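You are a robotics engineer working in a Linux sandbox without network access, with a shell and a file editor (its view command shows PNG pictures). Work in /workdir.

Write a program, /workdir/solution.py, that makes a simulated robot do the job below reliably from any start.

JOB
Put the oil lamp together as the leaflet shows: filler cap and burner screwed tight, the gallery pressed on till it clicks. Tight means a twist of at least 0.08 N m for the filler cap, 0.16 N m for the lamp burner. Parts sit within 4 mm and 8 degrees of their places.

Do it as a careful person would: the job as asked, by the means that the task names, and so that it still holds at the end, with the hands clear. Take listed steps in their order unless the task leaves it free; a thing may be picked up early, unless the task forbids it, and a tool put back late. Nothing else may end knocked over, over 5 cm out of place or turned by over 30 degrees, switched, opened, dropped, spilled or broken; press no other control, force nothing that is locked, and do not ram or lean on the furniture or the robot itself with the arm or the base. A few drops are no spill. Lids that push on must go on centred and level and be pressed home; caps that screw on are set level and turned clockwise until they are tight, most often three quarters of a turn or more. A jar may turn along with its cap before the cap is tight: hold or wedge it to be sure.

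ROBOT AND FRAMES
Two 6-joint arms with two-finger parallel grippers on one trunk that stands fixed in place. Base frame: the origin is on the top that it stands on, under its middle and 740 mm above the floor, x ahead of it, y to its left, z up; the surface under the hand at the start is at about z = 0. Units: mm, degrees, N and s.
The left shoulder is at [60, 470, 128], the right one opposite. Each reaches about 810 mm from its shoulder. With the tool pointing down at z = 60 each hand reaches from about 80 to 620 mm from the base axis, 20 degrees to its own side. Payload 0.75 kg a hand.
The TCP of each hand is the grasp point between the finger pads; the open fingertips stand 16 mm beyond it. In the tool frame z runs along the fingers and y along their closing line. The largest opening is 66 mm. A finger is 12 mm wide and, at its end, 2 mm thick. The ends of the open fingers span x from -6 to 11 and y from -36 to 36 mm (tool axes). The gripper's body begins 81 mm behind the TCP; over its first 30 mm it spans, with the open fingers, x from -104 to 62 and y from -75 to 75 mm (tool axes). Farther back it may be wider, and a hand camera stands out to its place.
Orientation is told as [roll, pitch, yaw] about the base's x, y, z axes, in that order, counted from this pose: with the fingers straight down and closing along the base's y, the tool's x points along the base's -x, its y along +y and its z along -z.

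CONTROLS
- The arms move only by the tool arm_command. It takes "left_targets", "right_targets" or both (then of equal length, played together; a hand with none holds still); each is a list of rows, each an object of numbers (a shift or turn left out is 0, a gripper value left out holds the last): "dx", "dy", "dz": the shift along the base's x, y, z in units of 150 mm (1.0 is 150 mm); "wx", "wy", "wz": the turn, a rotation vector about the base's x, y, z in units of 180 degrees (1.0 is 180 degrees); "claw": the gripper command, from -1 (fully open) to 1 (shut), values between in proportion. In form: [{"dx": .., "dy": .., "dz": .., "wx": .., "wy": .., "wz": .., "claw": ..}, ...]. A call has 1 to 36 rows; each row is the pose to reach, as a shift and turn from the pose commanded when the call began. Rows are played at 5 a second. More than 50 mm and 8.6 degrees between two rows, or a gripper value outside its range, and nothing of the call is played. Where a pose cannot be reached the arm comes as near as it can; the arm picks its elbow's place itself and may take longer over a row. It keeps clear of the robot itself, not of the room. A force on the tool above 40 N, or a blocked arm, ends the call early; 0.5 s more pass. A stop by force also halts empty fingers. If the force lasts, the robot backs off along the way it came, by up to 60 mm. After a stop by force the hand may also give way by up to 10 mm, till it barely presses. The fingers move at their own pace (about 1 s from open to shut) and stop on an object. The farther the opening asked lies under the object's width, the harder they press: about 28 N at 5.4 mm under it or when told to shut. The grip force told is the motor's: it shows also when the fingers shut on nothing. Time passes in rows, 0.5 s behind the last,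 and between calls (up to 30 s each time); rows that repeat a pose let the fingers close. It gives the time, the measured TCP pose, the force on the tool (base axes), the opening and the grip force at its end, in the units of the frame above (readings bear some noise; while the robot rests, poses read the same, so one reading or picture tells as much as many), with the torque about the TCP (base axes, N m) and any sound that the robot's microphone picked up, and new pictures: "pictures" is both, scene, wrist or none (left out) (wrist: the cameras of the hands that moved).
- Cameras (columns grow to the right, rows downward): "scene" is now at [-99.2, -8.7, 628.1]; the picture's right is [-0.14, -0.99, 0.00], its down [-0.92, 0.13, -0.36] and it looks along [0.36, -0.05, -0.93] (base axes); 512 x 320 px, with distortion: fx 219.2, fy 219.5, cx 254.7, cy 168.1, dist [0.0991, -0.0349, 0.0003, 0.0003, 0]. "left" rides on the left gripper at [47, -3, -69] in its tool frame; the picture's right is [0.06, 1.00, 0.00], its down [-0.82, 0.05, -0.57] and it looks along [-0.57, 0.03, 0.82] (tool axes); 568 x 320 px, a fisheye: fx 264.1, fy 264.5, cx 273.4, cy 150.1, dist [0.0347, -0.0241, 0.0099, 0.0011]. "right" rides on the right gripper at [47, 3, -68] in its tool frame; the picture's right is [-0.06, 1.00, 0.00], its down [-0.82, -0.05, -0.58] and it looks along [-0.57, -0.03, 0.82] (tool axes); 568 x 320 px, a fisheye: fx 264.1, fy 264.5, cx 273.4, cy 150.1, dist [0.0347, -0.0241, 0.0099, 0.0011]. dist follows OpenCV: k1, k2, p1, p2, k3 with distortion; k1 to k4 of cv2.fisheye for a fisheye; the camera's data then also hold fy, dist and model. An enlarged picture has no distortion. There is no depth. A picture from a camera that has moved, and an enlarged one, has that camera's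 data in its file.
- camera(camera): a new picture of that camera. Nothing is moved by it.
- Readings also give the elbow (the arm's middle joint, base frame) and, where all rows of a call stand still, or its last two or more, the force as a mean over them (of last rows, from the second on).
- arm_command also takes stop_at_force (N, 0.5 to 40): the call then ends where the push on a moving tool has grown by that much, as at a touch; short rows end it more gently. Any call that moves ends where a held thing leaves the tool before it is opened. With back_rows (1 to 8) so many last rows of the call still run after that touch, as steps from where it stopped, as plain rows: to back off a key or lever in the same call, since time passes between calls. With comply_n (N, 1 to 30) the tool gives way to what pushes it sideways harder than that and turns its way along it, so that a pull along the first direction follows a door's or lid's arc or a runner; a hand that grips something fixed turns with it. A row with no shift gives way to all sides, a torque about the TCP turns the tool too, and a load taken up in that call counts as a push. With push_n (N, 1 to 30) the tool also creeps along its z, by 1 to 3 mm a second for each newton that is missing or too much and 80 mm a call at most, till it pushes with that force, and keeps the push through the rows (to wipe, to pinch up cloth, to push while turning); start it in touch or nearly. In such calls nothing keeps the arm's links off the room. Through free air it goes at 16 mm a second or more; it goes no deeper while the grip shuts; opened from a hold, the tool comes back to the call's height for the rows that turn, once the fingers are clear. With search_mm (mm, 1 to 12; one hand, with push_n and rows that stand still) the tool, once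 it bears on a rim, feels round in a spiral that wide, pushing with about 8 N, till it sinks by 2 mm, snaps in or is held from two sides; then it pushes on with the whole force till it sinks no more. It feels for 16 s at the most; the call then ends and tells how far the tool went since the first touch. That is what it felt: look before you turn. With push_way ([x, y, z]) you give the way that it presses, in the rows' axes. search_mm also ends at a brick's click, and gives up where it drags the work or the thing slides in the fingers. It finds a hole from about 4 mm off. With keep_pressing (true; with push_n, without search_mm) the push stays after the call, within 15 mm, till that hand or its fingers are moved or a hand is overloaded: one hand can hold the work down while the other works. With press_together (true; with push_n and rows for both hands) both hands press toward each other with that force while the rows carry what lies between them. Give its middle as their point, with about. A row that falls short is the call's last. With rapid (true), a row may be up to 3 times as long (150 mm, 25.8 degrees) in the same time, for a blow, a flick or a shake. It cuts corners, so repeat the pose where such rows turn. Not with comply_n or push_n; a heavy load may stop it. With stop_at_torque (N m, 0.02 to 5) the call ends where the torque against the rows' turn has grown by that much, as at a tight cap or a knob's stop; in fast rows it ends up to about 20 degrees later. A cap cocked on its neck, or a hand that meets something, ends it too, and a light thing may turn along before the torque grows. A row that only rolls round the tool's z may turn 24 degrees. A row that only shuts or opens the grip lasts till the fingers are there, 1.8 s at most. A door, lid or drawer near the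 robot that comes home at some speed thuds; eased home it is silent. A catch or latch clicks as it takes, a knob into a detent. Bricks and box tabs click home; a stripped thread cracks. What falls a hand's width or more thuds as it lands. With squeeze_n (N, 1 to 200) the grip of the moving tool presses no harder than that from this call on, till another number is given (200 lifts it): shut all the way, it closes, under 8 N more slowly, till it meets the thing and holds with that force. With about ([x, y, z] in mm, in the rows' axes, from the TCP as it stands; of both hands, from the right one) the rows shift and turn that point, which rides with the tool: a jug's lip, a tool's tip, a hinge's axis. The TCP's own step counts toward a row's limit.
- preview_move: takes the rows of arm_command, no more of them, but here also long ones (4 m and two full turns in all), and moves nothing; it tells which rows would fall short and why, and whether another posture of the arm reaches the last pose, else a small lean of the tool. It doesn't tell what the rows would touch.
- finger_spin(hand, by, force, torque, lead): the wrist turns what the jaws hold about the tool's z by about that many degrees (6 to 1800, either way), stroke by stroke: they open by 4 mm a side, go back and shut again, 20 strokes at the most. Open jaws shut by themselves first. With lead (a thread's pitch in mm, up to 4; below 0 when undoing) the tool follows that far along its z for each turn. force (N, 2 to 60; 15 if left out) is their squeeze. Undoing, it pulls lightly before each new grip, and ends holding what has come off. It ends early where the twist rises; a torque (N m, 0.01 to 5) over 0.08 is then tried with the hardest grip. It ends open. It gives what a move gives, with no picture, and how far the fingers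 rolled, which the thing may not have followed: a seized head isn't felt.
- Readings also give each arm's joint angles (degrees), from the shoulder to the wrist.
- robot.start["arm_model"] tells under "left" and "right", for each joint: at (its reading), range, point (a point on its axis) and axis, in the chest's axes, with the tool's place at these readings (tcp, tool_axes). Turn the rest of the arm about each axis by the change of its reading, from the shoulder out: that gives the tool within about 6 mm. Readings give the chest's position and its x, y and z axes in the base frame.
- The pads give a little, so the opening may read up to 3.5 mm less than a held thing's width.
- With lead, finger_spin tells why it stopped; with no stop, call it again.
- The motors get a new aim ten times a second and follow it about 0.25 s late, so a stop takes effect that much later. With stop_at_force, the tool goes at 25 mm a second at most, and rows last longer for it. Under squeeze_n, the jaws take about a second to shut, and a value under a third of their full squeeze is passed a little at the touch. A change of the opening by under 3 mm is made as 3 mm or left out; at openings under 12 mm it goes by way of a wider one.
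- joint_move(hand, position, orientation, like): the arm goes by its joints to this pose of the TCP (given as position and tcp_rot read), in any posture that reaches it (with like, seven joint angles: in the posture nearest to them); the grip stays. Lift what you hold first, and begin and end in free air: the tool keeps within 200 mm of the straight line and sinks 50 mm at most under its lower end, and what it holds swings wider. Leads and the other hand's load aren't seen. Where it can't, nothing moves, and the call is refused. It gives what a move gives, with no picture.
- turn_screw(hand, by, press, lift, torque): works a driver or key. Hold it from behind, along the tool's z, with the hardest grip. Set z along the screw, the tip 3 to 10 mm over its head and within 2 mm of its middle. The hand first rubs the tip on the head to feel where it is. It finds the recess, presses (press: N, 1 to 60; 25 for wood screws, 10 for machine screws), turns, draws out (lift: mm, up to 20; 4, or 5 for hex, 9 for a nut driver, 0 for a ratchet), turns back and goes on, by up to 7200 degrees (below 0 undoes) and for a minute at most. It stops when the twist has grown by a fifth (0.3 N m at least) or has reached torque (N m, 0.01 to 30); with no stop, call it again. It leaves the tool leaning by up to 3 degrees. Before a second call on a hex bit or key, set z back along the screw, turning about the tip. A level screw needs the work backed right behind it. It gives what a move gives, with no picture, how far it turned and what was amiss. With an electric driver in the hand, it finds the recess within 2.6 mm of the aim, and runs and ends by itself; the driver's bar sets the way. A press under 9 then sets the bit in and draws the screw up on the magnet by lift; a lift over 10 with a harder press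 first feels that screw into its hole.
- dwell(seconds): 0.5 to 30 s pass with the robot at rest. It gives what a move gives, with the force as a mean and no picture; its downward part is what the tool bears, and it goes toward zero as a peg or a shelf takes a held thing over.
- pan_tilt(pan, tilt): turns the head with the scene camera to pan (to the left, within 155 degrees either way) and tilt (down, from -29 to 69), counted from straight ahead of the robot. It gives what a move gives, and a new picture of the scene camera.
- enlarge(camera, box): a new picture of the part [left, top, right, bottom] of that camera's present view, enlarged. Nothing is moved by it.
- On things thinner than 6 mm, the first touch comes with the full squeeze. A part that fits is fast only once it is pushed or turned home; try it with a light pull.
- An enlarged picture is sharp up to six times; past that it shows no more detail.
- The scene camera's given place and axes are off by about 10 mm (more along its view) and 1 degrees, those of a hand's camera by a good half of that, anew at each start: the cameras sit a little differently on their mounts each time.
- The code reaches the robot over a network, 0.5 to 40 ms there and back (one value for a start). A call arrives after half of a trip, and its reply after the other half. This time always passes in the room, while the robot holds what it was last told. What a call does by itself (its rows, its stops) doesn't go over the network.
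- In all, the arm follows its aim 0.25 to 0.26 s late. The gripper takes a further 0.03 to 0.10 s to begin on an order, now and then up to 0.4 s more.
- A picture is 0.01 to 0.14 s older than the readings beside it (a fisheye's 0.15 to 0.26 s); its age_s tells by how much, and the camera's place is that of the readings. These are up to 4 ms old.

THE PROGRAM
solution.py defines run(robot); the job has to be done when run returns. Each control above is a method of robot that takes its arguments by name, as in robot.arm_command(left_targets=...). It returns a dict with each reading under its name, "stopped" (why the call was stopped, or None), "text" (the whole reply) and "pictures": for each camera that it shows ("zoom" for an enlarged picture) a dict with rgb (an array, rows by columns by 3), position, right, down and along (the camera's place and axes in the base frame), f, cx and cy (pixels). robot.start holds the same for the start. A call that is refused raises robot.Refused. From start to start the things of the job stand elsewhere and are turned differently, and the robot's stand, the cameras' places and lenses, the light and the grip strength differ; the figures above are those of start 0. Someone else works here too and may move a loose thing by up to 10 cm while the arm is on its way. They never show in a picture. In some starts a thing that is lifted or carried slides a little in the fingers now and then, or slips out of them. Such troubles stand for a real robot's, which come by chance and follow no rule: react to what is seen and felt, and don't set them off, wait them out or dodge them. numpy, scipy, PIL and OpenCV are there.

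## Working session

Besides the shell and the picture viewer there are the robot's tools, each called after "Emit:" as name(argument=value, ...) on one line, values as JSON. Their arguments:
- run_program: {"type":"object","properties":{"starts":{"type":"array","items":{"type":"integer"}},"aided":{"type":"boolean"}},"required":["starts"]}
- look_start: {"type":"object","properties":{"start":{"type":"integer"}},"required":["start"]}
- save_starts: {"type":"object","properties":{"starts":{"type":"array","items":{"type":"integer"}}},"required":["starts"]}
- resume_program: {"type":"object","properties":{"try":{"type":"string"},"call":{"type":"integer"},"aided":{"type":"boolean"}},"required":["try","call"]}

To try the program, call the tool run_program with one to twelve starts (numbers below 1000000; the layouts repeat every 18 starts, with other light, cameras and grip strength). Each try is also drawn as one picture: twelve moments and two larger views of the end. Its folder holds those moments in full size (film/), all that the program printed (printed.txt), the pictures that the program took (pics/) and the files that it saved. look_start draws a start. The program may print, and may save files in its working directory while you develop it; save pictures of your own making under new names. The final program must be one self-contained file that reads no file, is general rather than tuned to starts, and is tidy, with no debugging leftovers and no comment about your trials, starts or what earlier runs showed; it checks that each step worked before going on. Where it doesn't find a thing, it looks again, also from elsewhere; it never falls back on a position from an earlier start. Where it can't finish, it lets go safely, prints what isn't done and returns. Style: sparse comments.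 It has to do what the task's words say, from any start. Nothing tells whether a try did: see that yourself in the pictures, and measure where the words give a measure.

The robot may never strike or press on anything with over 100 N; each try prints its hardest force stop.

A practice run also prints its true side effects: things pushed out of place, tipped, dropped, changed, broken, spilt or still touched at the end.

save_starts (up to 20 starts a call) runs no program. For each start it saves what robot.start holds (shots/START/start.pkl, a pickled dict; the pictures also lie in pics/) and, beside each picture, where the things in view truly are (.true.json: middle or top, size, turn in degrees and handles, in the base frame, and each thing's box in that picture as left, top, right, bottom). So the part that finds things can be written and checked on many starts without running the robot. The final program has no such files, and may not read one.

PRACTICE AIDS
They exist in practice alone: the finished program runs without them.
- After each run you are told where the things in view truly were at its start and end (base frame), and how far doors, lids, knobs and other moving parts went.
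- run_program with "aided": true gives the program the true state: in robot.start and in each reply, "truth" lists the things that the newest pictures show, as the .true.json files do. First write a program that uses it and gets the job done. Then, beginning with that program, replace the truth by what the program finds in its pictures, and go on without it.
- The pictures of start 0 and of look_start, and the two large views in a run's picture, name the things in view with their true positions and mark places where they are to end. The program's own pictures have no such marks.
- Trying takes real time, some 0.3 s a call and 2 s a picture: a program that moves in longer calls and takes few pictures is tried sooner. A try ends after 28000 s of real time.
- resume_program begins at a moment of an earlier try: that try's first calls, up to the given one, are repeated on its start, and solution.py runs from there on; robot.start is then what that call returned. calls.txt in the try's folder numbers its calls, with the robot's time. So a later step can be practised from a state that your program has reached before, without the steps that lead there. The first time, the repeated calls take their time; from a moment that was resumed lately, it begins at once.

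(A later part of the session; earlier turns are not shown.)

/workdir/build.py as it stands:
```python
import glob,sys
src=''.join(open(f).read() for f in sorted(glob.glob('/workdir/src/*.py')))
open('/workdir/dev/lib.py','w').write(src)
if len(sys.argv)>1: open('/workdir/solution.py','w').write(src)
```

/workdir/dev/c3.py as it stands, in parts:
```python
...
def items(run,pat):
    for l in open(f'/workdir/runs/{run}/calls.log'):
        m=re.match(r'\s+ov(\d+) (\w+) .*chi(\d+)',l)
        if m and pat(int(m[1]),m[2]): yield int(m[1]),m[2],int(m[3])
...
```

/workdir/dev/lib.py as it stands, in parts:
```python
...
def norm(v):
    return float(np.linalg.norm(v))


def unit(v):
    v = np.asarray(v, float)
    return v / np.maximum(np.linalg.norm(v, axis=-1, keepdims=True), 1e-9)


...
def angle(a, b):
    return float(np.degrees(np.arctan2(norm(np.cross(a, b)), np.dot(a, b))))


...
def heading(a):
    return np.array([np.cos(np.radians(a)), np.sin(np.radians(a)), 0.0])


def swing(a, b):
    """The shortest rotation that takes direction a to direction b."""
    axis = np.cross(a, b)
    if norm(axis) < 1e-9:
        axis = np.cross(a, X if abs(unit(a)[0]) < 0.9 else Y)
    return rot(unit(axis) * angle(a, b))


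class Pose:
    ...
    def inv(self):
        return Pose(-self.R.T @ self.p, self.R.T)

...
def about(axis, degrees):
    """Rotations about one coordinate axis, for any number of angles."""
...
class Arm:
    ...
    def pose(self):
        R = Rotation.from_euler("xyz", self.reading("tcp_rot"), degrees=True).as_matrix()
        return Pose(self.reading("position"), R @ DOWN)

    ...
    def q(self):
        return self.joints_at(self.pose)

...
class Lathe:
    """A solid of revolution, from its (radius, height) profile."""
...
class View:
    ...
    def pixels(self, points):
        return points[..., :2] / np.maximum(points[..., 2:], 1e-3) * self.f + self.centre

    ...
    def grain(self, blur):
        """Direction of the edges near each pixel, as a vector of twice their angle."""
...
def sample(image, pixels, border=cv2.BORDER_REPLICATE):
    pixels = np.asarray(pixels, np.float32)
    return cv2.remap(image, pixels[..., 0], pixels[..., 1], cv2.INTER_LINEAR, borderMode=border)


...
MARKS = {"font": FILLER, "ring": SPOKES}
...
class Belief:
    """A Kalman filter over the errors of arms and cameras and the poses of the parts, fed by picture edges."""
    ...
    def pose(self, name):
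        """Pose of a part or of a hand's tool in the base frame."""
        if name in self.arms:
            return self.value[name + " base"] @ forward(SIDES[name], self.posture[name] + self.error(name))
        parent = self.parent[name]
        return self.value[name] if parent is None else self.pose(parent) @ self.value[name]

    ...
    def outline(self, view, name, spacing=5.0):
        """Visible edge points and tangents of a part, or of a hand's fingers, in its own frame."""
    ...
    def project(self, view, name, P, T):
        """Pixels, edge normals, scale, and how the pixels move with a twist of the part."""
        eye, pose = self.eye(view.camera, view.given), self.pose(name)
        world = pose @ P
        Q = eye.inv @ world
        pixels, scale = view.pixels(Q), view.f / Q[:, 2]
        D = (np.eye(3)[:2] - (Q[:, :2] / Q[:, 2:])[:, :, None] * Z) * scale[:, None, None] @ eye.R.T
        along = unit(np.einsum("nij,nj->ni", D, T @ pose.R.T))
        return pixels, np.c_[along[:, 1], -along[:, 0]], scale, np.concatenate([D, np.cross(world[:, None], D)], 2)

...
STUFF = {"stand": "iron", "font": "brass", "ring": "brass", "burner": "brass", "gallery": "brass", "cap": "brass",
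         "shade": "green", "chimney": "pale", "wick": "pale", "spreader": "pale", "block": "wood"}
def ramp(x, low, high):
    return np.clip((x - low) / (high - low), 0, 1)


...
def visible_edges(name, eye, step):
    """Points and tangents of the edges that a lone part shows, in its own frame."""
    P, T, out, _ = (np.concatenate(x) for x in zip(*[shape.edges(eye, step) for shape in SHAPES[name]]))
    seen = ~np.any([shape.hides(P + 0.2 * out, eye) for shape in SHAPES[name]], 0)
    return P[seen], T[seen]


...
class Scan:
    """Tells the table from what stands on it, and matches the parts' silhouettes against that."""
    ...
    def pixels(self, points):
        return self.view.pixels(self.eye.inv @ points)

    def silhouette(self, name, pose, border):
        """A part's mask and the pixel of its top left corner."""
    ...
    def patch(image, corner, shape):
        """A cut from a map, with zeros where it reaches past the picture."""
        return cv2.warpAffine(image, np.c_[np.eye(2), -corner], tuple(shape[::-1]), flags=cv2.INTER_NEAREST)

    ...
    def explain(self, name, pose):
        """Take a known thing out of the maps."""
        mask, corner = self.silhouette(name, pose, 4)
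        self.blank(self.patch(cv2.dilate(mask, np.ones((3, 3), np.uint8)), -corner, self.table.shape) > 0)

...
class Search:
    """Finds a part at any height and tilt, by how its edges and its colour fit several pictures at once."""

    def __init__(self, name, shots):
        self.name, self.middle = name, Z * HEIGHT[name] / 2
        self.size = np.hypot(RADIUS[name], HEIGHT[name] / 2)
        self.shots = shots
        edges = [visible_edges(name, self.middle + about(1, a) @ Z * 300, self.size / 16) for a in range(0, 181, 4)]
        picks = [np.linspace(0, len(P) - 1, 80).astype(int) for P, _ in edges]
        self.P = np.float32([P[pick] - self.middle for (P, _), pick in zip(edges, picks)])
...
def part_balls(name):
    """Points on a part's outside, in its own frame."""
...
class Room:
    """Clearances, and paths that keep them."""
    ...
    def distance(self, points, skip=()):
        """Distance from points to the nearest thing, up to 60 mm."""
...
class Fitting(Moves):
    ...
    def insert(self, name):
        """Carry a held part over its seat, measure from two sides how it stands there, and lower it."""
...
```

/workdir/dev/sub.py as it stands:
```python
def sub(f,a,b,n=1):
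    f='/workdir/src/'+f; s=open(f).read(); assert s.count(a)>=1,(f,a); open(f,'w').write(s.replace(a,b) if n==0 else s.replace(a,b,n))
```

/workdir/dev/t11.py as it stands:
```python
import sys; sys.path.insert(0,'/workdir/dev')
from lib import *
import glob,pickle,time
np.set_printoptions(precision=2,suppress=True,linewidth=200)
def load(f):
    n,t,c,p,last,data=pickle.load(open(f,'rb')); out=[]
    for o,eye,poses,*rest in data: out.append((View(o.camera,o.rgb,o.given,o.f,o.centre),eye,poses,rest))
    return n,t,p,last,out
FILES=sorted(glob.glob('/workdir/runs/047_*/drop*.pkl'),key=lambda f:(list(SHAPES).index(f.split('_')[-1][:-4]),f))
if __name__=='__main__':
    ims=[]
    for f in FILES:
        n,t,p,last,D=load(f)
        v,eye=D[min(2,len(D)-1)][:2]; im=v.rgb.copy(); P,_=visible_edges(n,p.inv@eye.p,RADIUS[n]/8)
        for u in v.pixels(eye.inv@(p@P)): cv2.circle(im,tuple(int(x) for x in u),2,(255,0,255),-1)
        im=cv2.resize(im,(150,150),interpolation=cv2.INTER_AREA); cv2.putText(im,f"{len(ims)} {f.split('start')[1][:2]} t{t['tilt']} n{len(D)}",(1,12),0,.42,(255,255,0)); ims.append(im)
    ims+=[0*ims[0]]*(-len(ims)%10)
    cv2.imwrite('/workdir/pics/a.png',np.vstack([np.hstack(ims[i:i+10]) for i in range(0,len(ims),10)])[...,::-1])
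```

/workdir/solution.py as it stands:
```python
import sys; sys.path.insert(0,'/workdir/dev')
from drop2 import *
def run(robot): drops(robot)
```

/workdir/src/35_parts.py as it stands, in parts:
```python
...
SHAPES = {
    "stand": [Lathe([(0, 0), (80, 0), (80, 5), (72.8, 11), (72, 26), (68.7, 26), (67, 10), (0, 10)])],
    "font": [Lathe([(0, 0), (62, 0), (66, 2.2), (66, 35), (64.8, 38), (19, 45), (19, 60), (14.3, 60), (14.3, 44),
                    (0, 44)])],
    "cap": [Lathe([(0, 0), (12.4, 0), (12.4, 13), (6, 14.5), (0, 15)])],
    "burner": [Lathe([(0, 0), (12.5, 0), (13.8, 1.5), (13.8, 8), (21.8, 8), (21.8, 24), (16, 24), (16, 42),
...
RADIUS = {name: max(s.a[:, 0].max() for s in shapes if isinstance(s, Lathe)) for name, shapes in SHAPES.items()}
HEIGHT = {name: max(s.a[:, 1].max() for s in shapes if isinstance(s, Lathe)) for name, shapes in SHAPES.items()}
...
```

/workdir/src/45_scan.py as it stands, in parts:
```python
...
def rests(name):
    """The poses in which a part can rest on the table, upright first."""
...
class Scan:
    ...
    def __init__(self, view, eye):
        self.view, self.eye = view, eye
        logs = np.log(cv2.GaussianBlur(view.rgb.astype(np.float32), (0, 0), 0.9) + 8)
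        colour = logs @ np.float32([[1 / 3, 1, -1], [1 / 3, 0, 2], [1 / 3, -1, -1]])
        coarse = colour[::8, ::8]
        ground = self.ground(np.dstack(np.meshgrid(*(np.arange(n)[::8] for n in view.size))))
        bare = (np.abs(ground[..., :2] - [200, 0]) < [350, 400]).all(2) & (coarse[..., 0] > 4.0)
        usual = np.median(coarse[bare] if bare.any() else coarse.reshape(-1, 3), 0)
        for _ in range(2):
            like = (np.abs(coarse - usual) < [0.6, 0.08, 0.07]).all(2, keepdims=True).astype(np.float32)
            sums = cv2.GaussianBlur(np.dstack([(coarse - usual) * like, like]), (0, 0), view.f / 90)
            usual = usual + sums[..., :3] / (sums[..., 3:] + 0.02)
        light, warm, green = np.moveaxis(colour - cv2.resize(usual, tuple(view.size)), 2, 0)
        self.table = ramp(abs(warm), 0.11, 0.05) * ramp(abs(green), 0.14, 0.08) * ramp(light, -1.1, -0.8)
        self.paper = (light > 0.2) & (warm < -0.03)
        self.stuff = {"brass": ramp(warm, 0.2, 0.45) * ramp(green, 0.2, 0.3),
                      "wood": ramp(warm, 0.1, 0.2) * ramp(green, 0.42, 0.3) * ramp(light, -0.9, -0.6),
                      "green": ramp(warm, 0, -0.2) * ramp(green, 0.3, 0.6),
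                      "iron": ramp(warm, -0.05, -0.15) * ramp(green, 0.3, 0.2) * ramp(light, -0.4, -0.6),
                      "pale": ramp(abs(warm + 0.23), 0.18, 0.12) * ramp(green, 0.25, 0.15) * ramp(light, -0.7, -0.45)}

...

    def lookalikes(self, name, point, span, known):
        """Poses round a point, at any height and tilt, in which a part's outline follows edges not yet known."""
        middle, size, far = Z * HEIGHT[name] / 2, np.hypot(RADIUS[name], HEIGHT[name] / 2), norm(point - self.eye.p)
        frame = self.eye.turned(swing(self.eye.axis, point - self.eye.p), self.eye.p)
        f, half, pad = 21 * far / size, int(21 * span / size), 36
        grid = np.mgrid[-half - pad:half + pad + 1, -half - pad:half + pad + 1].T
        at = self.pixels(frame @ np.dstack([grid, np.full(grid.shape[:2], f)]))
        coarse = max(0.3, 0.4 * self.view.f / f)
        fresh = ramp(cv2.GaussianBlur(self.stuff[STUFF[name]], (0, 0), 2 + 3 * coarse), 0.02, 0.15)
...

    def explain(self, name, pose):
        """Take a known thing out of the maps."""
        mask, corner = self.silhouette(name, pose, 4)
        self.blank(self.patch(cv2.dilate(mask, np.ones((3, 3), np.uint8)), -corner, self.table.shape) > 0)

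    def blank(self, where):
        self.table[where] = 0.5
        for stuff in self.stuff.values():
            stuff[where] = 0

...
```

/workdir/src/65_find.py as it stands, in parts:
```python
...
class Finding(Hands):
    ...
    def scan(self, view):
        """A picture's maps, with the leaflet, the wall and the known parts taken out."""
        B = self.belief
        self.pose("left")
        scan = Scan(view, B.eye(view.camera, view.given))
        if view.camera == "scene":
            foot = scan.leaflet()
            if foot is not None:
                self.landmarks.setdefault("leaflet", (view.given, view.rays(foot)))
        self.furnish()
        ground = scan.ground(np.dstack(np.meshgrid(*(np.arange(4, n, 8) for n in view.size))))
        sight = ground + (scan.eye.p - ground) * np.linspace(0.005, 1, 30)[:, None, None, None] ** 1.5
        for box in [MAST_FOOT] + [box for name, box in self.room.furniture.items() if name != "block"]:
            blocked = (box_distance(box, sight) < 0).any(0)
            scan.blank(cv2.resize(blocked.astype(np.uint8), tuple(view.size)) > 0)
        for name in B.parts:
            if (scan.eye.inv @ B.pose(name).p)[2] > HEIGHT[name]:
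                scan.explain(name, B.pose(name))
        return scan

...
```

View /workdir/pics/a.png

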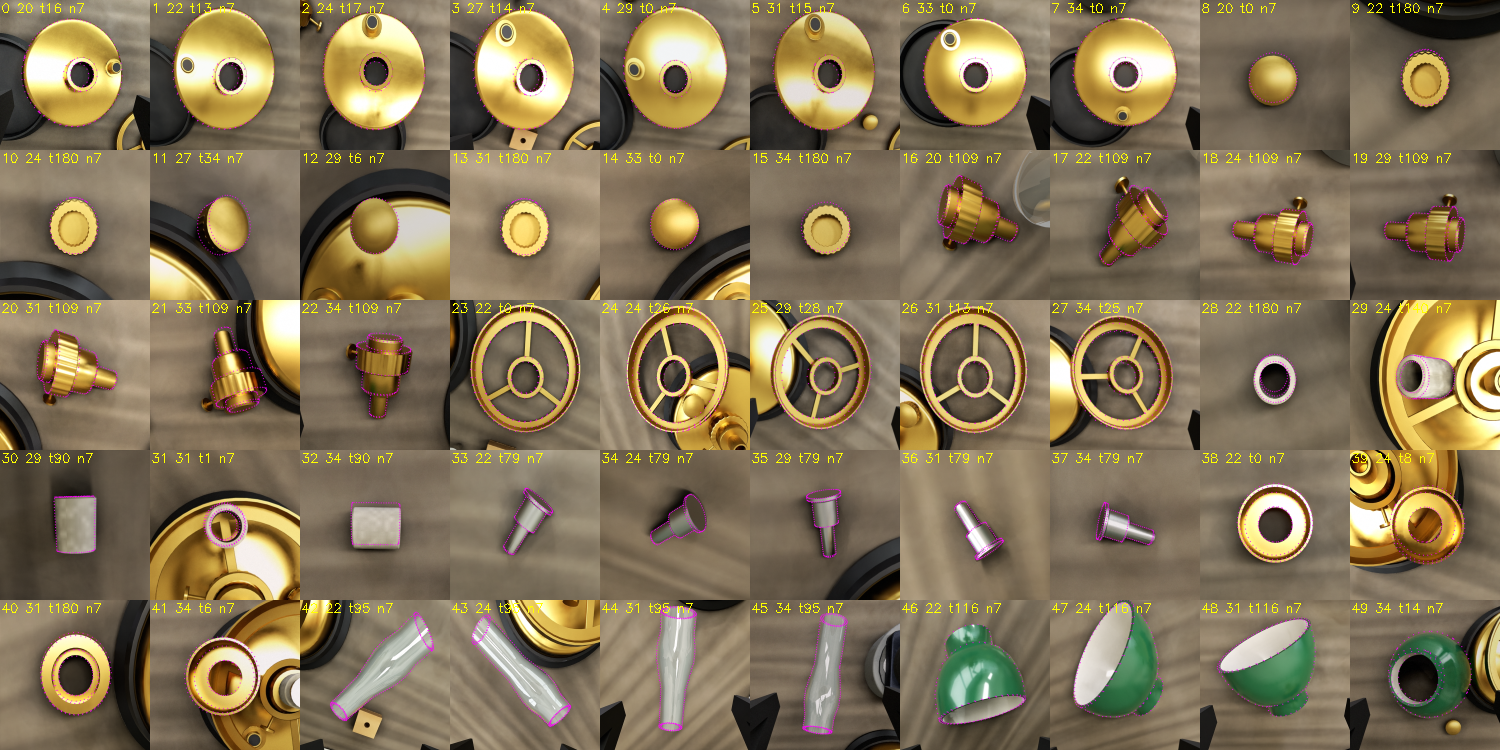

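```bash
cd /workdir && cat > src/47_search.py <<'E'


# ---------------------------------------------------------------- finding a thing that lies anyhow

class Search:
    """Finds a part at any height and tilt, by how its edges and its colour fit several pictures at once."""

    def __init__(self, name, room):
        self.name, self.room, self.shots = name, room, []
        self.middle, self.size = Z * HEIGHT[name] / 2, np.hypot(RADIUS[name], HEIGHT[name] / 2)
        self.rng = np.random.default_rng(0)
        edges = [visible_edges(name, self.middle + about(1, a) @ Z * 300, self.size / 16) for a in range(0, 181, 4)]
        self.edges = np.float32([np.c_[P - self.middle, T][np.linspace(0, len(P) - 1, 96).astype(int)] for P, T in edges])
        profile = np.vstack([np.linspace(s.a, s.b, 4, endpoint=False, axis=1).reshape(-1, 2) for s in SHAPES[name]])
        profile = profile[self.rng.choice(len(profile), 20, p=profile[:, 0] / profile[:, 0].sum())]
        self.solid = np.float32([0.93 * (r * heading(137.5 * i) + z * Z - self.middle) for i, (r, z) in enumerate(profile)])
        self.hull = part_balls(name)[:, :3] - self.middle

    def add(self, view, eye):
        """Take in a picture; what known parts account for counts little."""
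        B, scan = self.room.belief, Scan(view, eye)
        stuff, fresh = scan.stuff[STUFF[self.name]].copy(), np.ones(scan.table.shape, np.float32)
        if self.name == "shade":
            stuff += scan.stuff["pale"]
        table = scan.table.copy()
        for name in B.parts:
            if (eye.inv @ B.pose(name).p)[2] > HEIGHT[name]:
                scan.explain(name, B.pose(name))
                for u in scan.pixels(B.pose(name) @ B.outline(view, name, 2)[0]).astype(int):
                    cv2.circle(fresh, tuple(u.tolist()), 2, 0.2, -1)
        colour = 0.6 * stuff + 0.4 * np.maximum(scan.stuff[STUFF[self.name]], stuff * (self.name == "shade")) - 0.5 * table
        fresh *= ramp(cv2.GaussianBlur(stuff, (0, 0), 4), -0.05, 0.15)
        self.shots.append((view, eye, np.dstack([view.grain(0.5) * fresh[..., None], colour])))

    def frames(self, axes, towards):
        x = unit(towards - (towards * axes).sum(1, keepdims=True) * axes)
        return np.float32(np.stack([x, np.cross(axes, x), axes], 1))

    def scores(self, centres, axes, blur, stride):
        """Fit of edges and of colour, as a mean over the pictures; without a stride, of colour alone."""
        total = np.zeros((2, len(centres)))
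        for view, eye, maps in self.shots:
            c, a = np.float32(eye.inv @ centres), axes @ eye.R
            sigma = max(0.9, blur * view.f / np.median(c[:, 2]))
            F, maps = self.frames(a, -c), cv2.GaussianBlur(maps, (0, 0), sigma)
            total[1] += sample(maps[..., 2], view.pixels(c[:, None] + self.solid @ F), cv2.BORDER_CONSTANT).mean(1)
            if stride:
                edges = self.edges[np.round(np.degrees(np.arccos(-(unit(c) * a).sum(1).clip(-1, 1))) / 4).astype(int), ::stride]
                Q, T = c[:, None] + edges[..., :3] @ F, edges[..., 3:] @ F
                x, y = np.moveaxis(T[..., :2] * Q[..., 2:] - Q[..., :2] * T[..., 2:], -1, 0)
                g = sample(maps, view.pixels(Q), cv2.BORDER_CONSTANT)
                fit = (g[..., 0] * (y * y - x * x) - 2 * g[..., 1] * x * y) / (x * x + y * y + 1e-9)
                total[0] += fit.mean(1) * max(1, sigma / 1.5) ** 0.7
        return total / len(self.shots)

    def afloat(self, centres, axes):
        """How far each pose is from resting on something."""
        return self.room.distance(centres[:, None] + self.hull @ self.frames(axes, X + 1e-3 * Y)).min(1)

    def best(self, point, span):
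        """The best pose within span of a point on the table, and its score."""
        rng, size = self.rng, self.size
        spots = point * [1, 1, 0] + rng.uniform([-span, -span, 3], [span, span, 130 + size], (int(4e3 * span / size) + 20000, 3))
        gap = self.room.distance(spots)
        spots = spots[(gap < size + 1) & (gap > min(RADIUS[self.name], self.middle[2]) * (self.name != "ring") - 6)]
        keep = []
        for _ in range(10):
            c, a = spots[rng.integers(len(spots), size=30000)], unit(rng.normal(size=(30000, 3)))
            c = c + rng.normal(size=c.shape) * 2
            colour = self.scores(c, a, size / 8, 0)[1]
            top = np.argsort(-colour)[:3000]
            spots = np.vstack([spots[rng.permutation(len(spots))[:len(spots) * 3 // 4]], c[top[:len(spots) // 8 + 1]]])
            keep.append(np.c_[c[top], a[top]])
        crowd = np.vstack(keep)
        for count, brood, blur in ((30000, 1, 1 / 8), (3000, 8, 1 / 10), (1500, 10, 1 / 14), (700, 16, 1 / 20), (300, 30, 1 / 28),
                                   (100, 50, 1 / 40), (40, 80, 1 / 60), (20, 80, 1 / 100)):
            crowd = crowd[:count]
            jitter = rng.normal(size=(brood, len(crowd), 6)) * np.repeat([size, 1.5], 3) * blur * rng.uniform(0.3, 1.5, (brood, len(crowd), 1))
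            jitter[0] = 0
            young = (crowd + jitter).reshape(-1, 6)
            young[:, 3:] = unit(young[:, 3:])
            edges, colour = self.scores(young[:, :3], young[:, 3:], size * blur, 1 + (count > 500))
            score = (edges + 0.3 * colour).reshape(brood, -1)
            crowd = young.reshape(brood, -1, 6)[score.argmax(0), np.arange(len(crowd))]
            score = score.max(0)
            if count <= 3000:
                score -= 0.1 * ramp(np.abs(self.afloat(crowd[:, :3], crowd[:, 3:])), 3 + size * blur, 10 + size * blur)
            order = np.argsort(-score)
            crowd = crowd[order]
        return score[order[0]], Pose(crowd[0, :3], swing(Z, crowd[0, 3:])) @ Pose(-self.middle)
E
mv src/47_search.py src/55_search.py
python3 - <<'E'
import sys; sys.path.insert(0,'/workdir/dev')
from sub import sub
sub('35_parts.py','"cap": [Lathe([(0, 0), (12.4, 0), (12.4, 13), (6, 14.5), (0, 15)])],','"cap": [Lathe([(7.6, 0), (12.4, 0), (12.4, 13), (6, 14.5), (0, 15), (0, 8), (7.6, 8)])],')
E
cat > dev/t12.py <<'E'
from t11 import *
class A: opening=66
def belief(D):
    B=Belief.__new__(Belief); poses=D[-1][2]; B.arms={}; B.value=dict(poses); B.parent={n:None for n in poses}; B.marked=set(D[-1][3][5][1]); return B
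def trial(i,views=(1,3,5),away=0):
    n,t,p,last,D=load(FILES[i]); B=belief(D); room=Room(B); S=Search(n,room); t0=time.time()
    for k in views:
        v,eye,poses,_=D[k]; B.value=dict(poses); B.eye=lambda *a,eye=eye:eye; S.add(v,eye)
    c=p@S.middle; pt=c+np.random.default_rng(i).uniform(-40,40,3)+away*X; sc,q=S.best(pt,100)
    e,col=S.scores(np.array([c,q@S.middle]),np.array([p.axis,q.axis]),S.size/100,1); an=angle(p.axis,q.axis); an=min(an,180-an) if n=='wick' else an
    d=norm(q@S.middle-c)
    print(f"{i} {n[:4]} t{t['tilt']} d{d:.1f} a{an:.0f} s{sc:.2f} e{e} c{col} {time.time()-t0:.0f}s",'BAD' if d>4 or an>8 else '',flush=True)
if __name__=='__main__':
    for i in eval(sys.argv[1]): trial(i,*map(eval,sys.argv[2:]))
E
cat > dev/par.sh <<'E'
export OMP_NUM_THREADS=1 OPENBLAS_NUM_THREADS=1 OPENCV_FOR_THREADS_NUM=1; cd /workdir/dev; p=$1; l=$2; shift; shift
(timeout 560 python3 $p "list($l)[0::2]" "$@" > /tmp/f1 2>&1 & timeout 560 python3 $p "list($l)[1::2]" "$@" > /tmp/f2 2>&1; wait); cat /tmp/f1 /tmp/f2 | sort -n -s -k1,1 | cut -c1-200
E
python3 build.py && bash dev/par.sh t12.py 'range(50)'
```

```text
0 font t16 d0.4 a0 s1.41 e[1.19 1.21] c[0.68 0.67] 7s 
1 font t13 d21.9 a179 s1.25 e[0.93 1.14] c[0.49 0.67] 6s BAD
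2 font t17 d0.6 a0 s1.37 e[1.17 1.18] c[0.62 0.63] 7s 
3 font t14 d0.8 a0 s1.35 e[1.11 1.15] c[0.65 0.64] 7s 
4 font t0 d1.6 a1 s1.26 e[0.94 1.07] c[0.68 0.64] 7s 
5 font t15 d0.9 a1 s1.21 e[0.99 1.06] c[0.51 0.49] 7s 
6 font t0 d23.0 a179 s1.37 e[1.03 1.2 ] c[0.51 0.55] 6s BAD
7 font t0 d20.1 a179 s1.38 e[1.08 1.23] c[0.51 0.61] 6s BAD
8 cap t0 d1.9 a4 s1.66 e[0.91 1.4 ] c[0.8  0.86] 5s 
9 cap t180 d0.9 a2 s1.56 e[1.16 1.29] c[0.84 0.89] 5s 
10 cap t180 d1.1 a178 s1.58 e[1.22 1.29] c[0.94 0.94] 5s BAD
11 cap t34 d1.8 a4 s1.47 e[1.05 1.28] c[0.65 0.64] 4s 
12 cap t6 d5.4 a27 s0.76 e[0.81 0.6 ] c[0.52 0.52] 5s BAD
13 cap t180 d0.9 a2 s1.55 e[1.17 1.29] c[0.85 0.87] 4s 
14 cap t0 d0.2 a3 s1.59 e[1.26 1.35] c[0.77 0.78] 4s 
15 cap t180 d1.5 a177 s1.39 e[0.91 1.13] c[0.91 0.88] 4s BAD
16 burn t109 d1.2 a1 s1.21 e[0.68 0.93] c[0.96 0.94] 7s 
17 burn t109 d1.0 a2 s1.14 e[0.7  0.86] c[0.89 0.92] 5s 
18 burn t109 d10.0 a71 s0.52 e[0.59 0.4 ] c[0.86 0.74] 6s BAD
19 burn t109 d19.2 a75 s0.53 e[0.7  0.41] c[0.86 0.73] 6s BAD
20 burn t109 d1.2 a1 s1.19 e[0.74 0.96] c[0.76 0.8 ] 5s 
21 burn t109 d4.8 a3 s0.80 e[0.24 0.59] c[0.63 0.68] 6s BAD
22 burn t109 d1.5 a1 s1.24 e[0.74 0.96] c[0.95 0.95] 6s 
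23 ring t0 d0.4 a0 s1.47 e[1.29 1.33] c[0.46 0.48] 7s 
24 ring t26 d0.8 a1 s1.36 e[1.18 1.23] c[0.47 0.46] 7s 
25 ring t28 d2.4 a1 s1.47 e[1.14 1.34] c[0.49 0.45] 7s 
26 ring t13 d1.7 a1 s1.33 e[1.13 1.2 ] c[0.41 0.41] 6s 
27 ring t25 d0.8 a0 s1.43 e[1.24 1.28] c[0.49 0.49] 6s 
28 wick t180 d119.7 a27 s0.41 e[0.82 0.32] c[0.33 0.3 ] 5s BAD
29 wick t140 d1.5 a2 s0.94 e[0.68 0.86] c[0.26 0.27] 5s 
30 wick t90 d1.0 a2 s0.99 e[0.77 0.84] c[0.43 0.48] 5s 
31 wick t1 d3.8 a13 s0.87 e[0.94 0.72] c[0.57 0.5 ] 5s BAD
32 wick t90 d2.6 a3 s1.23 e[0.74 0.97] c[0.87 0.85] 4s 
33 spre t79 d1.6 a1 s0.74 e[0.5  0.59] c[0.4  0.51] 5s 
34 spre t79 d161.1 a93 s0.67 e[0.47 0.42] c[0.23 0.83] 5s BAD
35 spre t79 d1.4 a1 s0.49 e[0.4  0.42] c[0.22 0.21] 4s 
36 spre t79 d1.5 a3 s0.69 e[0.38 0.53] c[0.46 0.53] 5s 
37 spre t79 d12.6 a96 s0.33 e[0.31 0.23] c[0.2  0.34] 5s BAD
38 gall t0 d1.1 a2 s1.53 e[1.26 1.3 ] c[0.73 0.76] 5s 
39 gall t8 d0.3 a1 s1.30 e[1.07 1.12] c[0.6  0.61] 5s 
40 gall t180 d0.7 a2 s1.53 e[1.22 1.29] c[0.79 0.81] 5s 
41 gall t6 d0.8 a2 s1.19 e[0.97 1.03] c[0.56 0.54] 5s 
42 chim t95 d0.9 a0 s0.76 e[0.46 0.47] c[0.96 0.96] 6s 
43 chim t95 d0.9 a1 s0.80 e[0.49 0.52] c[0.94 0.94] 7s 
44 chim t95 d1.2 a0 s0.77 e[0.45 0.48] c[0.96 0.98] 8s 
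45 chim t95 d0.9 a0 s0.67 e[0.38 0.39] c[0.94 0.94] 7s 
46 shad t116 d1.3 a0 s1.28 e[0.9  1.01] c[0.93 0.91] 7s 
47 shad t116 d1.3 a0 s1.37 e[0.89 1.14] c[0.76 0.75] 6s 
48 shad t116 d1.4 a0 s1.45 e[1.07 1.17] c[0.9 0.9] 7s 
49 shad t14 d1.8 a0 s1.16 e[0.87 0.92] c[0.78 0.78] 7s 
```

```bash
cd /workdir && cat > /tmp/a.py <<'E'
import sys; sys.path.insert(0,'/workdir/dev')
from t11 import *
ims=[]
for i,k in ((9,2),(9,4),(10,4),(10,6),(15,4),(11,4),(35,2),(35,4),(37,4),(21,4)):
    n,t,p,last,D=load(FILES[i]); v,eye=D[k][:2]; im=v.rgb.copy(); P,_=visible_edges(n,p.inv@eye.p,RADIUS[n]/5)
    for u in v.pixels(eye.inv@(p@P)): cv2.circle(im,tuple(int(x) for x in u),1,(255,0,255),-1)
    ims.append(im[134:434,134:434])
cv2.imwrite('/workdir/pics/a.png',np.vstack([np.hstack(ims[i:i+5]) for i in range(0,len(ims),5)])[...,::-1])
E
python3 /tmp/a.py
```

```text
(no output)
```

View /workdir/pics/a.png

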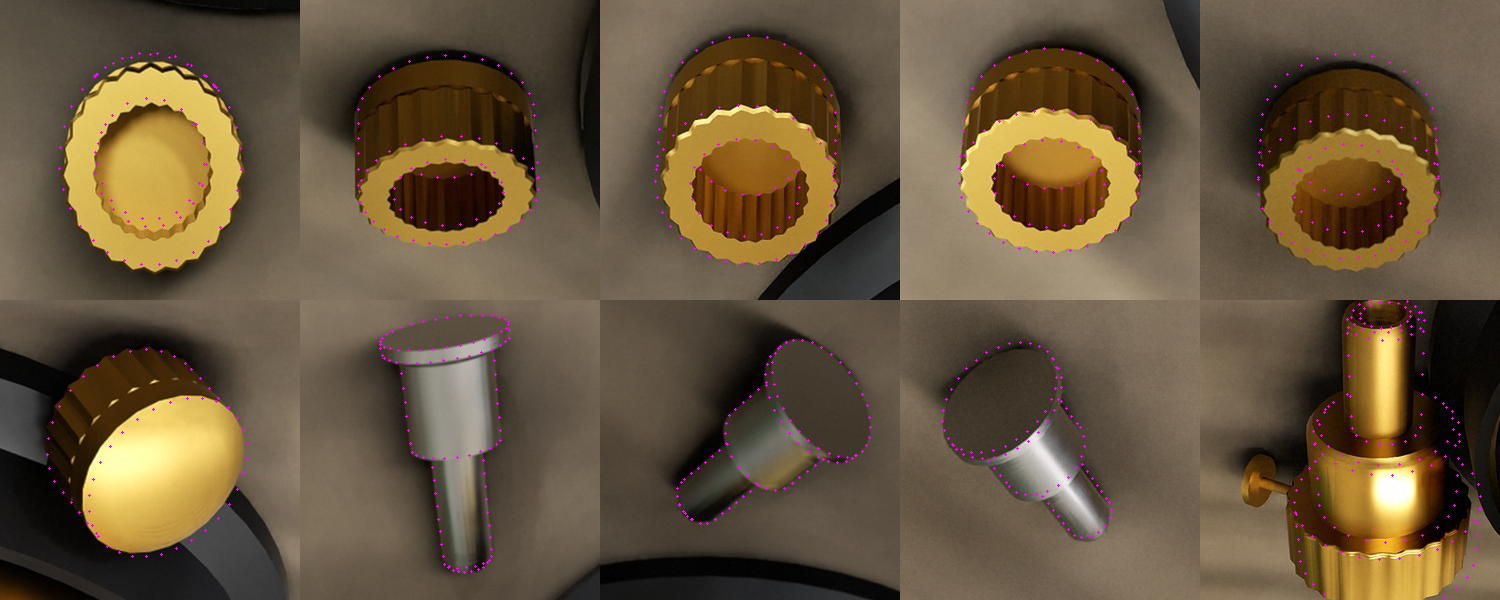

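```bash
cd /workdir && cat > src/55_search.py <<'E'


# ---------------------------------------------------------------- finding a thing that lies anyhow

class Search:
    """Finds a part at any height and tilt, by how its edges and its colour fit several pictures at once."""

    def __init__(self, name, room):
        self.name, self.room, self.shots = name, room, []
        self.middle, self.size = Z * HEIGHT[name] / 2, np.hypot(RADIUS[name], HEIGHT[name] / 2)
        self.rng = np.random.default_rng(0)
        edges = [visible_edges(name, self.middle + about(1, a) @ Z * 300, self.size / 16) for a in range(0, 181, 4)]
        counts = np.array([len(P) for P, _ in edges])
        self.worth = (counts / counts.mean()) ** 0.3
        self.edges = np.float32([np.c_[P - self.middle, T][np.linspace(0, len(P) - 1, 96).astype(int)] for P, T in edges])
        profile = np.vstack([np.linspace(s.a, s.b, 4, endpoint=False, axis=1).reshape(-1, 2) for s in SHAPES[name]])
        profile = profile[self.rng.choice(len(profile), 20, p=profile[:, 0] / profile[:, 0].sum())]
        self.solid = np.float32([0.93 * (r * heading(137.5 * i) + z * Z - self.middle) for i, (r, z) in enumerate(profile)])
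        self.hull = part_balls(name)[:, :3] - self.middle

    def add(self, scan):
        """Take in a picture; what known parts account for counts little."""
        B, view = self.room.belief, scan.view
        plain = Scan(view, scan.eye)
        new, every = (sum(s.stuff[kind] for kind in {STUFF[self.name], "pale" if self.name == "shade" else None} - {None})
                      for s in (scan, plain))
        known = np.zeros(new.shape, np.float32)
        for name in B.parts:
            if (scan.eye.inv @ B.pose(name).p)[2] > HEIGHT[name]:
                for u in scan.pixels(B.pose(name) @ B.outline(view, name, 2)[0]).astype(int):
                    cv2.circle(known, tuple(u.tolist()), 2, 0.8, -1)
        every[scan.hidden] = 0
        likely = ramp(cv2.GaussianBlur(every, (0, 0), 4), -0.1, 0.15) * (1 - known) * ~scan.hidden
        colour = 0.6 * every + 0.4 * new - 0.5 * plain.table
        self.shots.append((view, scan.eye, np.dstack([view.grain(0.5) * likely[..., None], colour])))

    @staticmethod
    def frames(axes, towards):
        x = unit(towards - (towards * axes).sum(1, keepdims=True) * axes)
        return np.float32(np.stack([x, np.cross(axes, x), axes], 1))

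    def scores(self, crowd, blur, stride=2):
        """How well poses, each a middle and an axis, fit the pictures; without a stride, by colour alone."""
        total = 0
        for view, eye, maps in self.shots:
            c, a = np.float32(eye.inv @ crowd[:, :3]), crowd[:, 3:] @ eye.R
            sigma = max(0.9, blur * view.f / np.median(c[:, 2]).clip(80))
            F, maps = self.frames(a, -c), cv2.GaussianBlur(maps, (0, 0), sigma)
            total += 0.3 * sample(maps[..., 2], view.pixels(c[:, None] + self.solid @ F), cv2.BORDER_CONSTANT).mean(1)
            if stride:
                k = np.round(np.degrees(np.arccos(-(unit(c) * a).sum(1).clip(-1, 1))) / 4).astype(int)
                edges = self.edges[k, ::stride]
                Q, T = c[:, None] + edges[..., :3] @ F, edges[..., 3:] @ F
                x, y = np.moveaxis(T[..., :2] * Q[..., 2:] - Q[..., :2] * T[..., 2:], -1, 0)
                g = sample(maps, view.pixels(Q), cv2.BORDER_CONSTANT)
                fit = (g[..., 0] * (y * y - x * x) - 2 * g[..., 1] * x * y) / (x * x + y * y + 1e-9)
                total += fit.mean(1) * self.worth[k] * max(1, sigma / 1.5) ** 0.7
        return total / len(self.shots) - (crowd[:, 5] < 0.3) * (self.name in MARKS)

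    def guesses(self, point, span, perched, count=30000):
        """Random poses round a point that touch the table, or something on it; half of them near a pose of rest."""
        rng = self.rng
        rest = rng.choice([pose.axis for pose in rests(self.name)] + [-Z], count)
        axes = np.einsum("nij,nj->ni", about(2, rng.uniform(0, 360, count)), rest)
        axes = unit(axes + rng.normal(size=(count, 3)) * rng.choice([0.03, 0.15, 0.4, 9], (count, 1)))
        middles = point * [1, 1, 0] + rng.uniform(-span, span, (count, 3)) * [1, 1, 0]
        if not perched:
            middles[:, 2] = -(self.frames(axes, X)[..., 2] @ self.hull.T).min(1)
            return np.c_[middles, axes]
        middles[:, 2] = rng.uniform(10, 130 + self.size, count)
        gap = self.room.distance(middles)
        return np.c_[middles, axes][(gap < np.minimum(self.size, middles[:, 2] - 1)) & (gap > -3)]

    def climb(self, crowd):
        """Let the best of these poses improve by ever finer trials. Returns the score and the pose of the winner."""
        size, rng = self.size, self.rng
        crowd = crowd[np.argsort(-self.scores(crowd, size / 9))]
        for count, brood, blur in ((1500, 10, 0.1), (700, 14, 0.07), (300, 24, 0.05), (100, 50, 0.035), (40, 80, 0.025),
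                                   (16, 100, 0.016), (8, 100, 0.01)):
            crowd = crowd[:count]
            jitter = rng.normal(size=(brood, len(crowd), 6)) * rng.uniform(0.3, 1.5, (brood, len(crowd), 1))
            jitter[0] = 0
            young = crowd + jitter * np.repeat([size, 1.5], 3) * blur
            young[..., 3:] = unit(young[..., 3:])
            scores = self.scores(young.reshape(-1, 6), size * blur, 1 + (count > 200)).reshape(brood, -1)
            crowd, scores = young[scores.argmax(0), np.arange(len(crowd))], scores.max(0)
            afloat = self.room.distance(crowd[:, None, :3] + self.hull @ self.frames(crowd[:, 3:], X)).min(1)
            scores -= 0.3 * ramp(np.abs(afloat) - size * blur, 3, 15)
            crowd = crowd[np.argsort(-scores)]
        return scores.max(), Pose(crowd[0, :3], swing(Z, crowd[0, 3:])) @ Pose(-self.middle)

    def best(self, point, span):
        found = []
        for perched in (False, True):
            batches = [self.guesses(point, span, perched) for _ in range(int(3 + 2 * span / self.size) * (1 + perched))]
            crowd = np.vstack(batches)
            if len(crowd) > 100:
                colour = np.concatenate([self.scores(crowd[i:i + 30000], self.size / 5, 0) for i in range(0, len(crowd), 30000)])
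                found.append(self.climb(crowd[np.argsort(-colour)[:30000 if perched else 15000]]))
        return max(found, key=lambda f: f[0])
E
python3 - <<'E'
import sys; sys.path.insert(0,'/workdir/dev')
from sub import sub
import re
s=open('/workdir/src/45_scan.py').read()
a=s.index('    def lookalikes'); b=s.index('    def explain')
open('/workdir/src/45_scan.py','w').write(s[:a]+s[b:])
sub('45_scan.py',"        self.paper = (light > 0.2) & (warm < -0.03)\n","        self.paper, self.hidden = (light > 0.2) & (warm < -0.03), np.zeros(light.shape, bool)\n")
sub('65_find.py',"""            scan.blank(cv2.resize(blocked.astype(np.uint8), tuple(view.size)) > 0)
""","""            scan.hidden |= cv2.resize(blocked.astype(np.uint8), tuple(view.size)) > 0
        scan.blank(scan.hidden)
""")
s=open('/workdir/dev/t12.py').read()
s=s.replace("S.add(v,eye)","""sc=Scan(v,eye)
        for m in B.parts:
            if (eye.inv@B.pose(m).p)[2]>HEIGHT[m]: sc.explain(m,B.pose(m))
        S.add(sc)""").replace("e,col=S.scores(np.array([c,q@S.middle]),np.array([p.axis,q.axis]),S.size/100,1)","e=S.scores(np.r_[c,p.axis][None],S.size/100,1)[0]").replace("e{e} c{col}","true{e:.2f}")
s=s.replace("print(f\"{i} {n[:4]}","print(f\"{i} {n[:3]}")
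open('/workdir/dev/t12.py','w').write(s)
E
python3 build.py && bash dev/par.sh t12.py 'range(50)' | paste - - | column -t -s $'\t'
```

```text
bash: column: command not found
```

```bash
cat /tmp/f1 /tmp/f2 | sort -n -s -k1,1 | paste - - | cut -c1-200
```

```text
0 fon t16 d0.4 a0 s1.51 true1.50 12s 	1 fon t13 d1.0 a0 s1.28 true1.17 11s 
2 fon t17 d0.7 a0 s1.48 true1.45 12s 	3 fon t14 d0.7 a1 s1.46 true1.40 13s 
4 fon t0 d1.6 a0 s1.36 true1.23 11s 	5 fon t15 d1.0 a1 s1.31 true1.23 12s 
6 fon t0 d1.6 a1 s1.38 true1.29 12s 	7 fon t0 d0.9 a1 s1.41 true1.33 12s 
8 cap t0 d1.8 a4 s1.57 true1.09 8s 	9 cap t180 d0.9 a2 s1.63 true1.48 8s 
10 cap t180 d0.5 a1 s1.64 true1.57 7s 	11 cap t34 d1.9 a4 s1.40 true1.19 9s 
12 cap t6 d0.9 a4 s1.03 true0.92 7s 	13 cap t180 d0.8 a1 s1.61 true1.49 8s 
14 cap t0 d0.3 a3 s1.50 true1.42 8s 	15 cap t180 d1.4 a3 s1.39 true1.23 8s 
16 bur t109 d1.4 a1 s1.19 true0.96 7s 	17 bur t109 d1.1 a3 s1.16 true0.99 8s 
18 bur t109 d1.3 a2 s1.02 true0.87 4s 	19 bur t109 d1.1 a0 s1.08 true0.98 6s 
20 bur t109 d1.3 a1 s1.18 true0.95 6s 	21 bur t109 d19.0 a102 s0.44 true0.44 8s BAD
22 bur t109 d1.7 a1 s1.23 true1.02 6s 	23 rin t0 d0.3 a0 s1.56 true1.51 12s 
24 rin t26 d0.7 a0 s1.46 true1.40 11s 	25 rin t28 d2.4 a1 s1.58 true1.37 12s 
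26 rin t13 d1.8 a1 s1.46 true1.33 11s 	27 rin t25 d0.6 a0 s1.52 true1.46 11s 
28 wic t180 d0.4 a2 s1.19 true0.93 9s 	29 wic t140 d1.4 a1 s0.94 true0.74 7s 
30 wic t90 d0.7 a2 s0.96 true0.86 7s 	31 wic t1 d1.3 a3 s1.24 true1.12 7s 
32 wic t90 d2.5 a3 s1.19 true0.97 6s 	33 spr t79 d1.3 a1 s0.76 true0.61 6s 
34 spr t79 d3.1 a3 s0.64 true0.56 5s 	35 spr t79 d1.0 a1 s0.52 true0.49 9s 
36 spr t79 d1.6 a4 s0.69 true0.52 8s 	37 spr t79 d1.9 a4 s0.53 true0.38 9s 
38 gal t0 d0.9 a0 s1.59 true1.54 7s 	39 gal t8 d0.2 a1 s1.33 true1.28 9s 
40 gal t180 d0.7 a2 s1.57 true1.49 9s 	41 gal t6 d1.0 a1 s1.26 true1.21 9s 
42 chi t95 d0.6 a0 s0.76 true0.75 13s 	43 chi t95 d0.6 a0 s0.80 true0.76 14s 
44 chi t95 d1.1 a0 s0.76 true0.73 17s 	45 chi t95 d1.0 a0 s0.67 true0.66 12s 
46 sha t116 d1.1 a0 s1.23 true1.14 10s 	47 sha t116 d1.3 a0 s1.42 true1.16 9s 
48 sha t116 d1.8 a0 s1.49 true1.38 11s 	49 sha t14 d2.1 a0 s1.16 true1.12 9s 
```

```bash
cd /workdir && cat > dev/t13.py <<'E'
from t12 import *
def trial(i):
    n,t,p,last,D=load(FILES[i]); out=[]
    for views,absent in (((1,3),0),((1,3),1)):
        B=belief(D); room=Room(B); S=Search(n,room)
        for k in views:
            v,eye,poses,_=D[k]; B.value=dict(poses); B.eye=lambda *a,eye=eye:eye; sc=Scan(v,eye)
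            for m in B.parts:
                if (eye.inv@B.pose(m).p)[2]>HEIGHT[m]: sc.explain(m,B.pose(m))
            if absent:
                mask,corner=sc.silhouette(n,p,12); sc.hidden|=sc.patch(cv2.dilate(mask,np.ones((15,15),np.uint8)),-corner,sc.table.shape)>0; sc.blank(sc.hidden)
            S.add(sc)
        c=p@S.middle; sc,q=S.best(c+np.random.default_rng(i).uniform(-40,40,3),100); an=angle(p.axis,q.axis); an=min(an,180-an) if n=='wick' else an
        out.append(f'{sc:.2f}'+(' BAD' if not absent and (norm(q@S.middle-c)>4 or an>8) else ''))
    print(i,n[:3],*out,flush=True)
for i in eval(sys.argv[1]): trial(i)
E
bash dev/par.sh t13.py 'range(50)' | paste - - - - -
python3 - <<'E'
import sys; sys.path.insert(0,'/workdir/dev')
from t11 import *
n,t,p,last,D=load(FILES[21]); ims=[]
for v,eye,poses,_ in D[1::2]:
    im=v.rgb.copy()
    for m,q in {**poses,n:p}.items():
        P,_=visible_edges(m,q.inv@eye.p,RADIUS[m]/8)
        for u in v.pixels(eye.inv@(q@P)).clip(-9,999): cv2.circle(im,tuple(int(x) for x in u),1,(255,0,255),-1)
    ims.append(cv2.resize(im,(500,500)))
cv2.imwrite('/workdir/pics/a.png',np.hstack(ims)[...,::-1])
E
```

```text
0 fon 1.53 0.10	1 fon 1.43 0.13	2 fon 1.60 0.10	3 fon 1.52 0.10	4 fon 1.46 0.17
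5 fon 1.41 0.14	6 fon 1.45 0.08	7 fon 1.44 0.06	8 cap 1.67 0.90	9 cap 1.65 0.70
10 cap 1.62 0.71	11 cap 1.41 0.84	12 cap 1.14 0.84	13 cap 1.58 0.65	14 cap 1.61 0.68
15 cap 1.53 0.78	16 bur 1.26 0.11	17 bur 1.14 0.44	18 bur 1.07 0.11	19 bur 1.14 0.10
20 bur 0.56 BAD 0.46	21 bur 1.06 BAD 0.30	22 bur 1.31 0.45	23 rin 1.63 0.29	24 rin 1.45 0.33
25 rin 1.60 0.29	26 rin 1.51 0.35	27 rin 1.53 0.22	28 wic 1.31 0.60	29 wic 1.08 0.73
30 wic 1.06 0.56	31 wic 1.28 0.48	32 wic 1.29 0.45	33 spr 0.79 0.31	34 spr 0.66 0.43
35 spr 0.42 BAD 0.36	36 spr 0.76 0.36	37 spr 0.61 0.43	38 gal 1.59 0.44	39 gal 1.33 0.63
40 gal 1.58 0.58	41 gal 1.34 0.68	42 chi 0.79 0.57	43 chi 0.82 0.24	44 chi 0.81 0.19
45 chi 0.64 0.37	46 sha 1.32 0.24	47 sha 1.53 0.22	48 sha 1.45 0.10	49 sha 1.17 0.37
```

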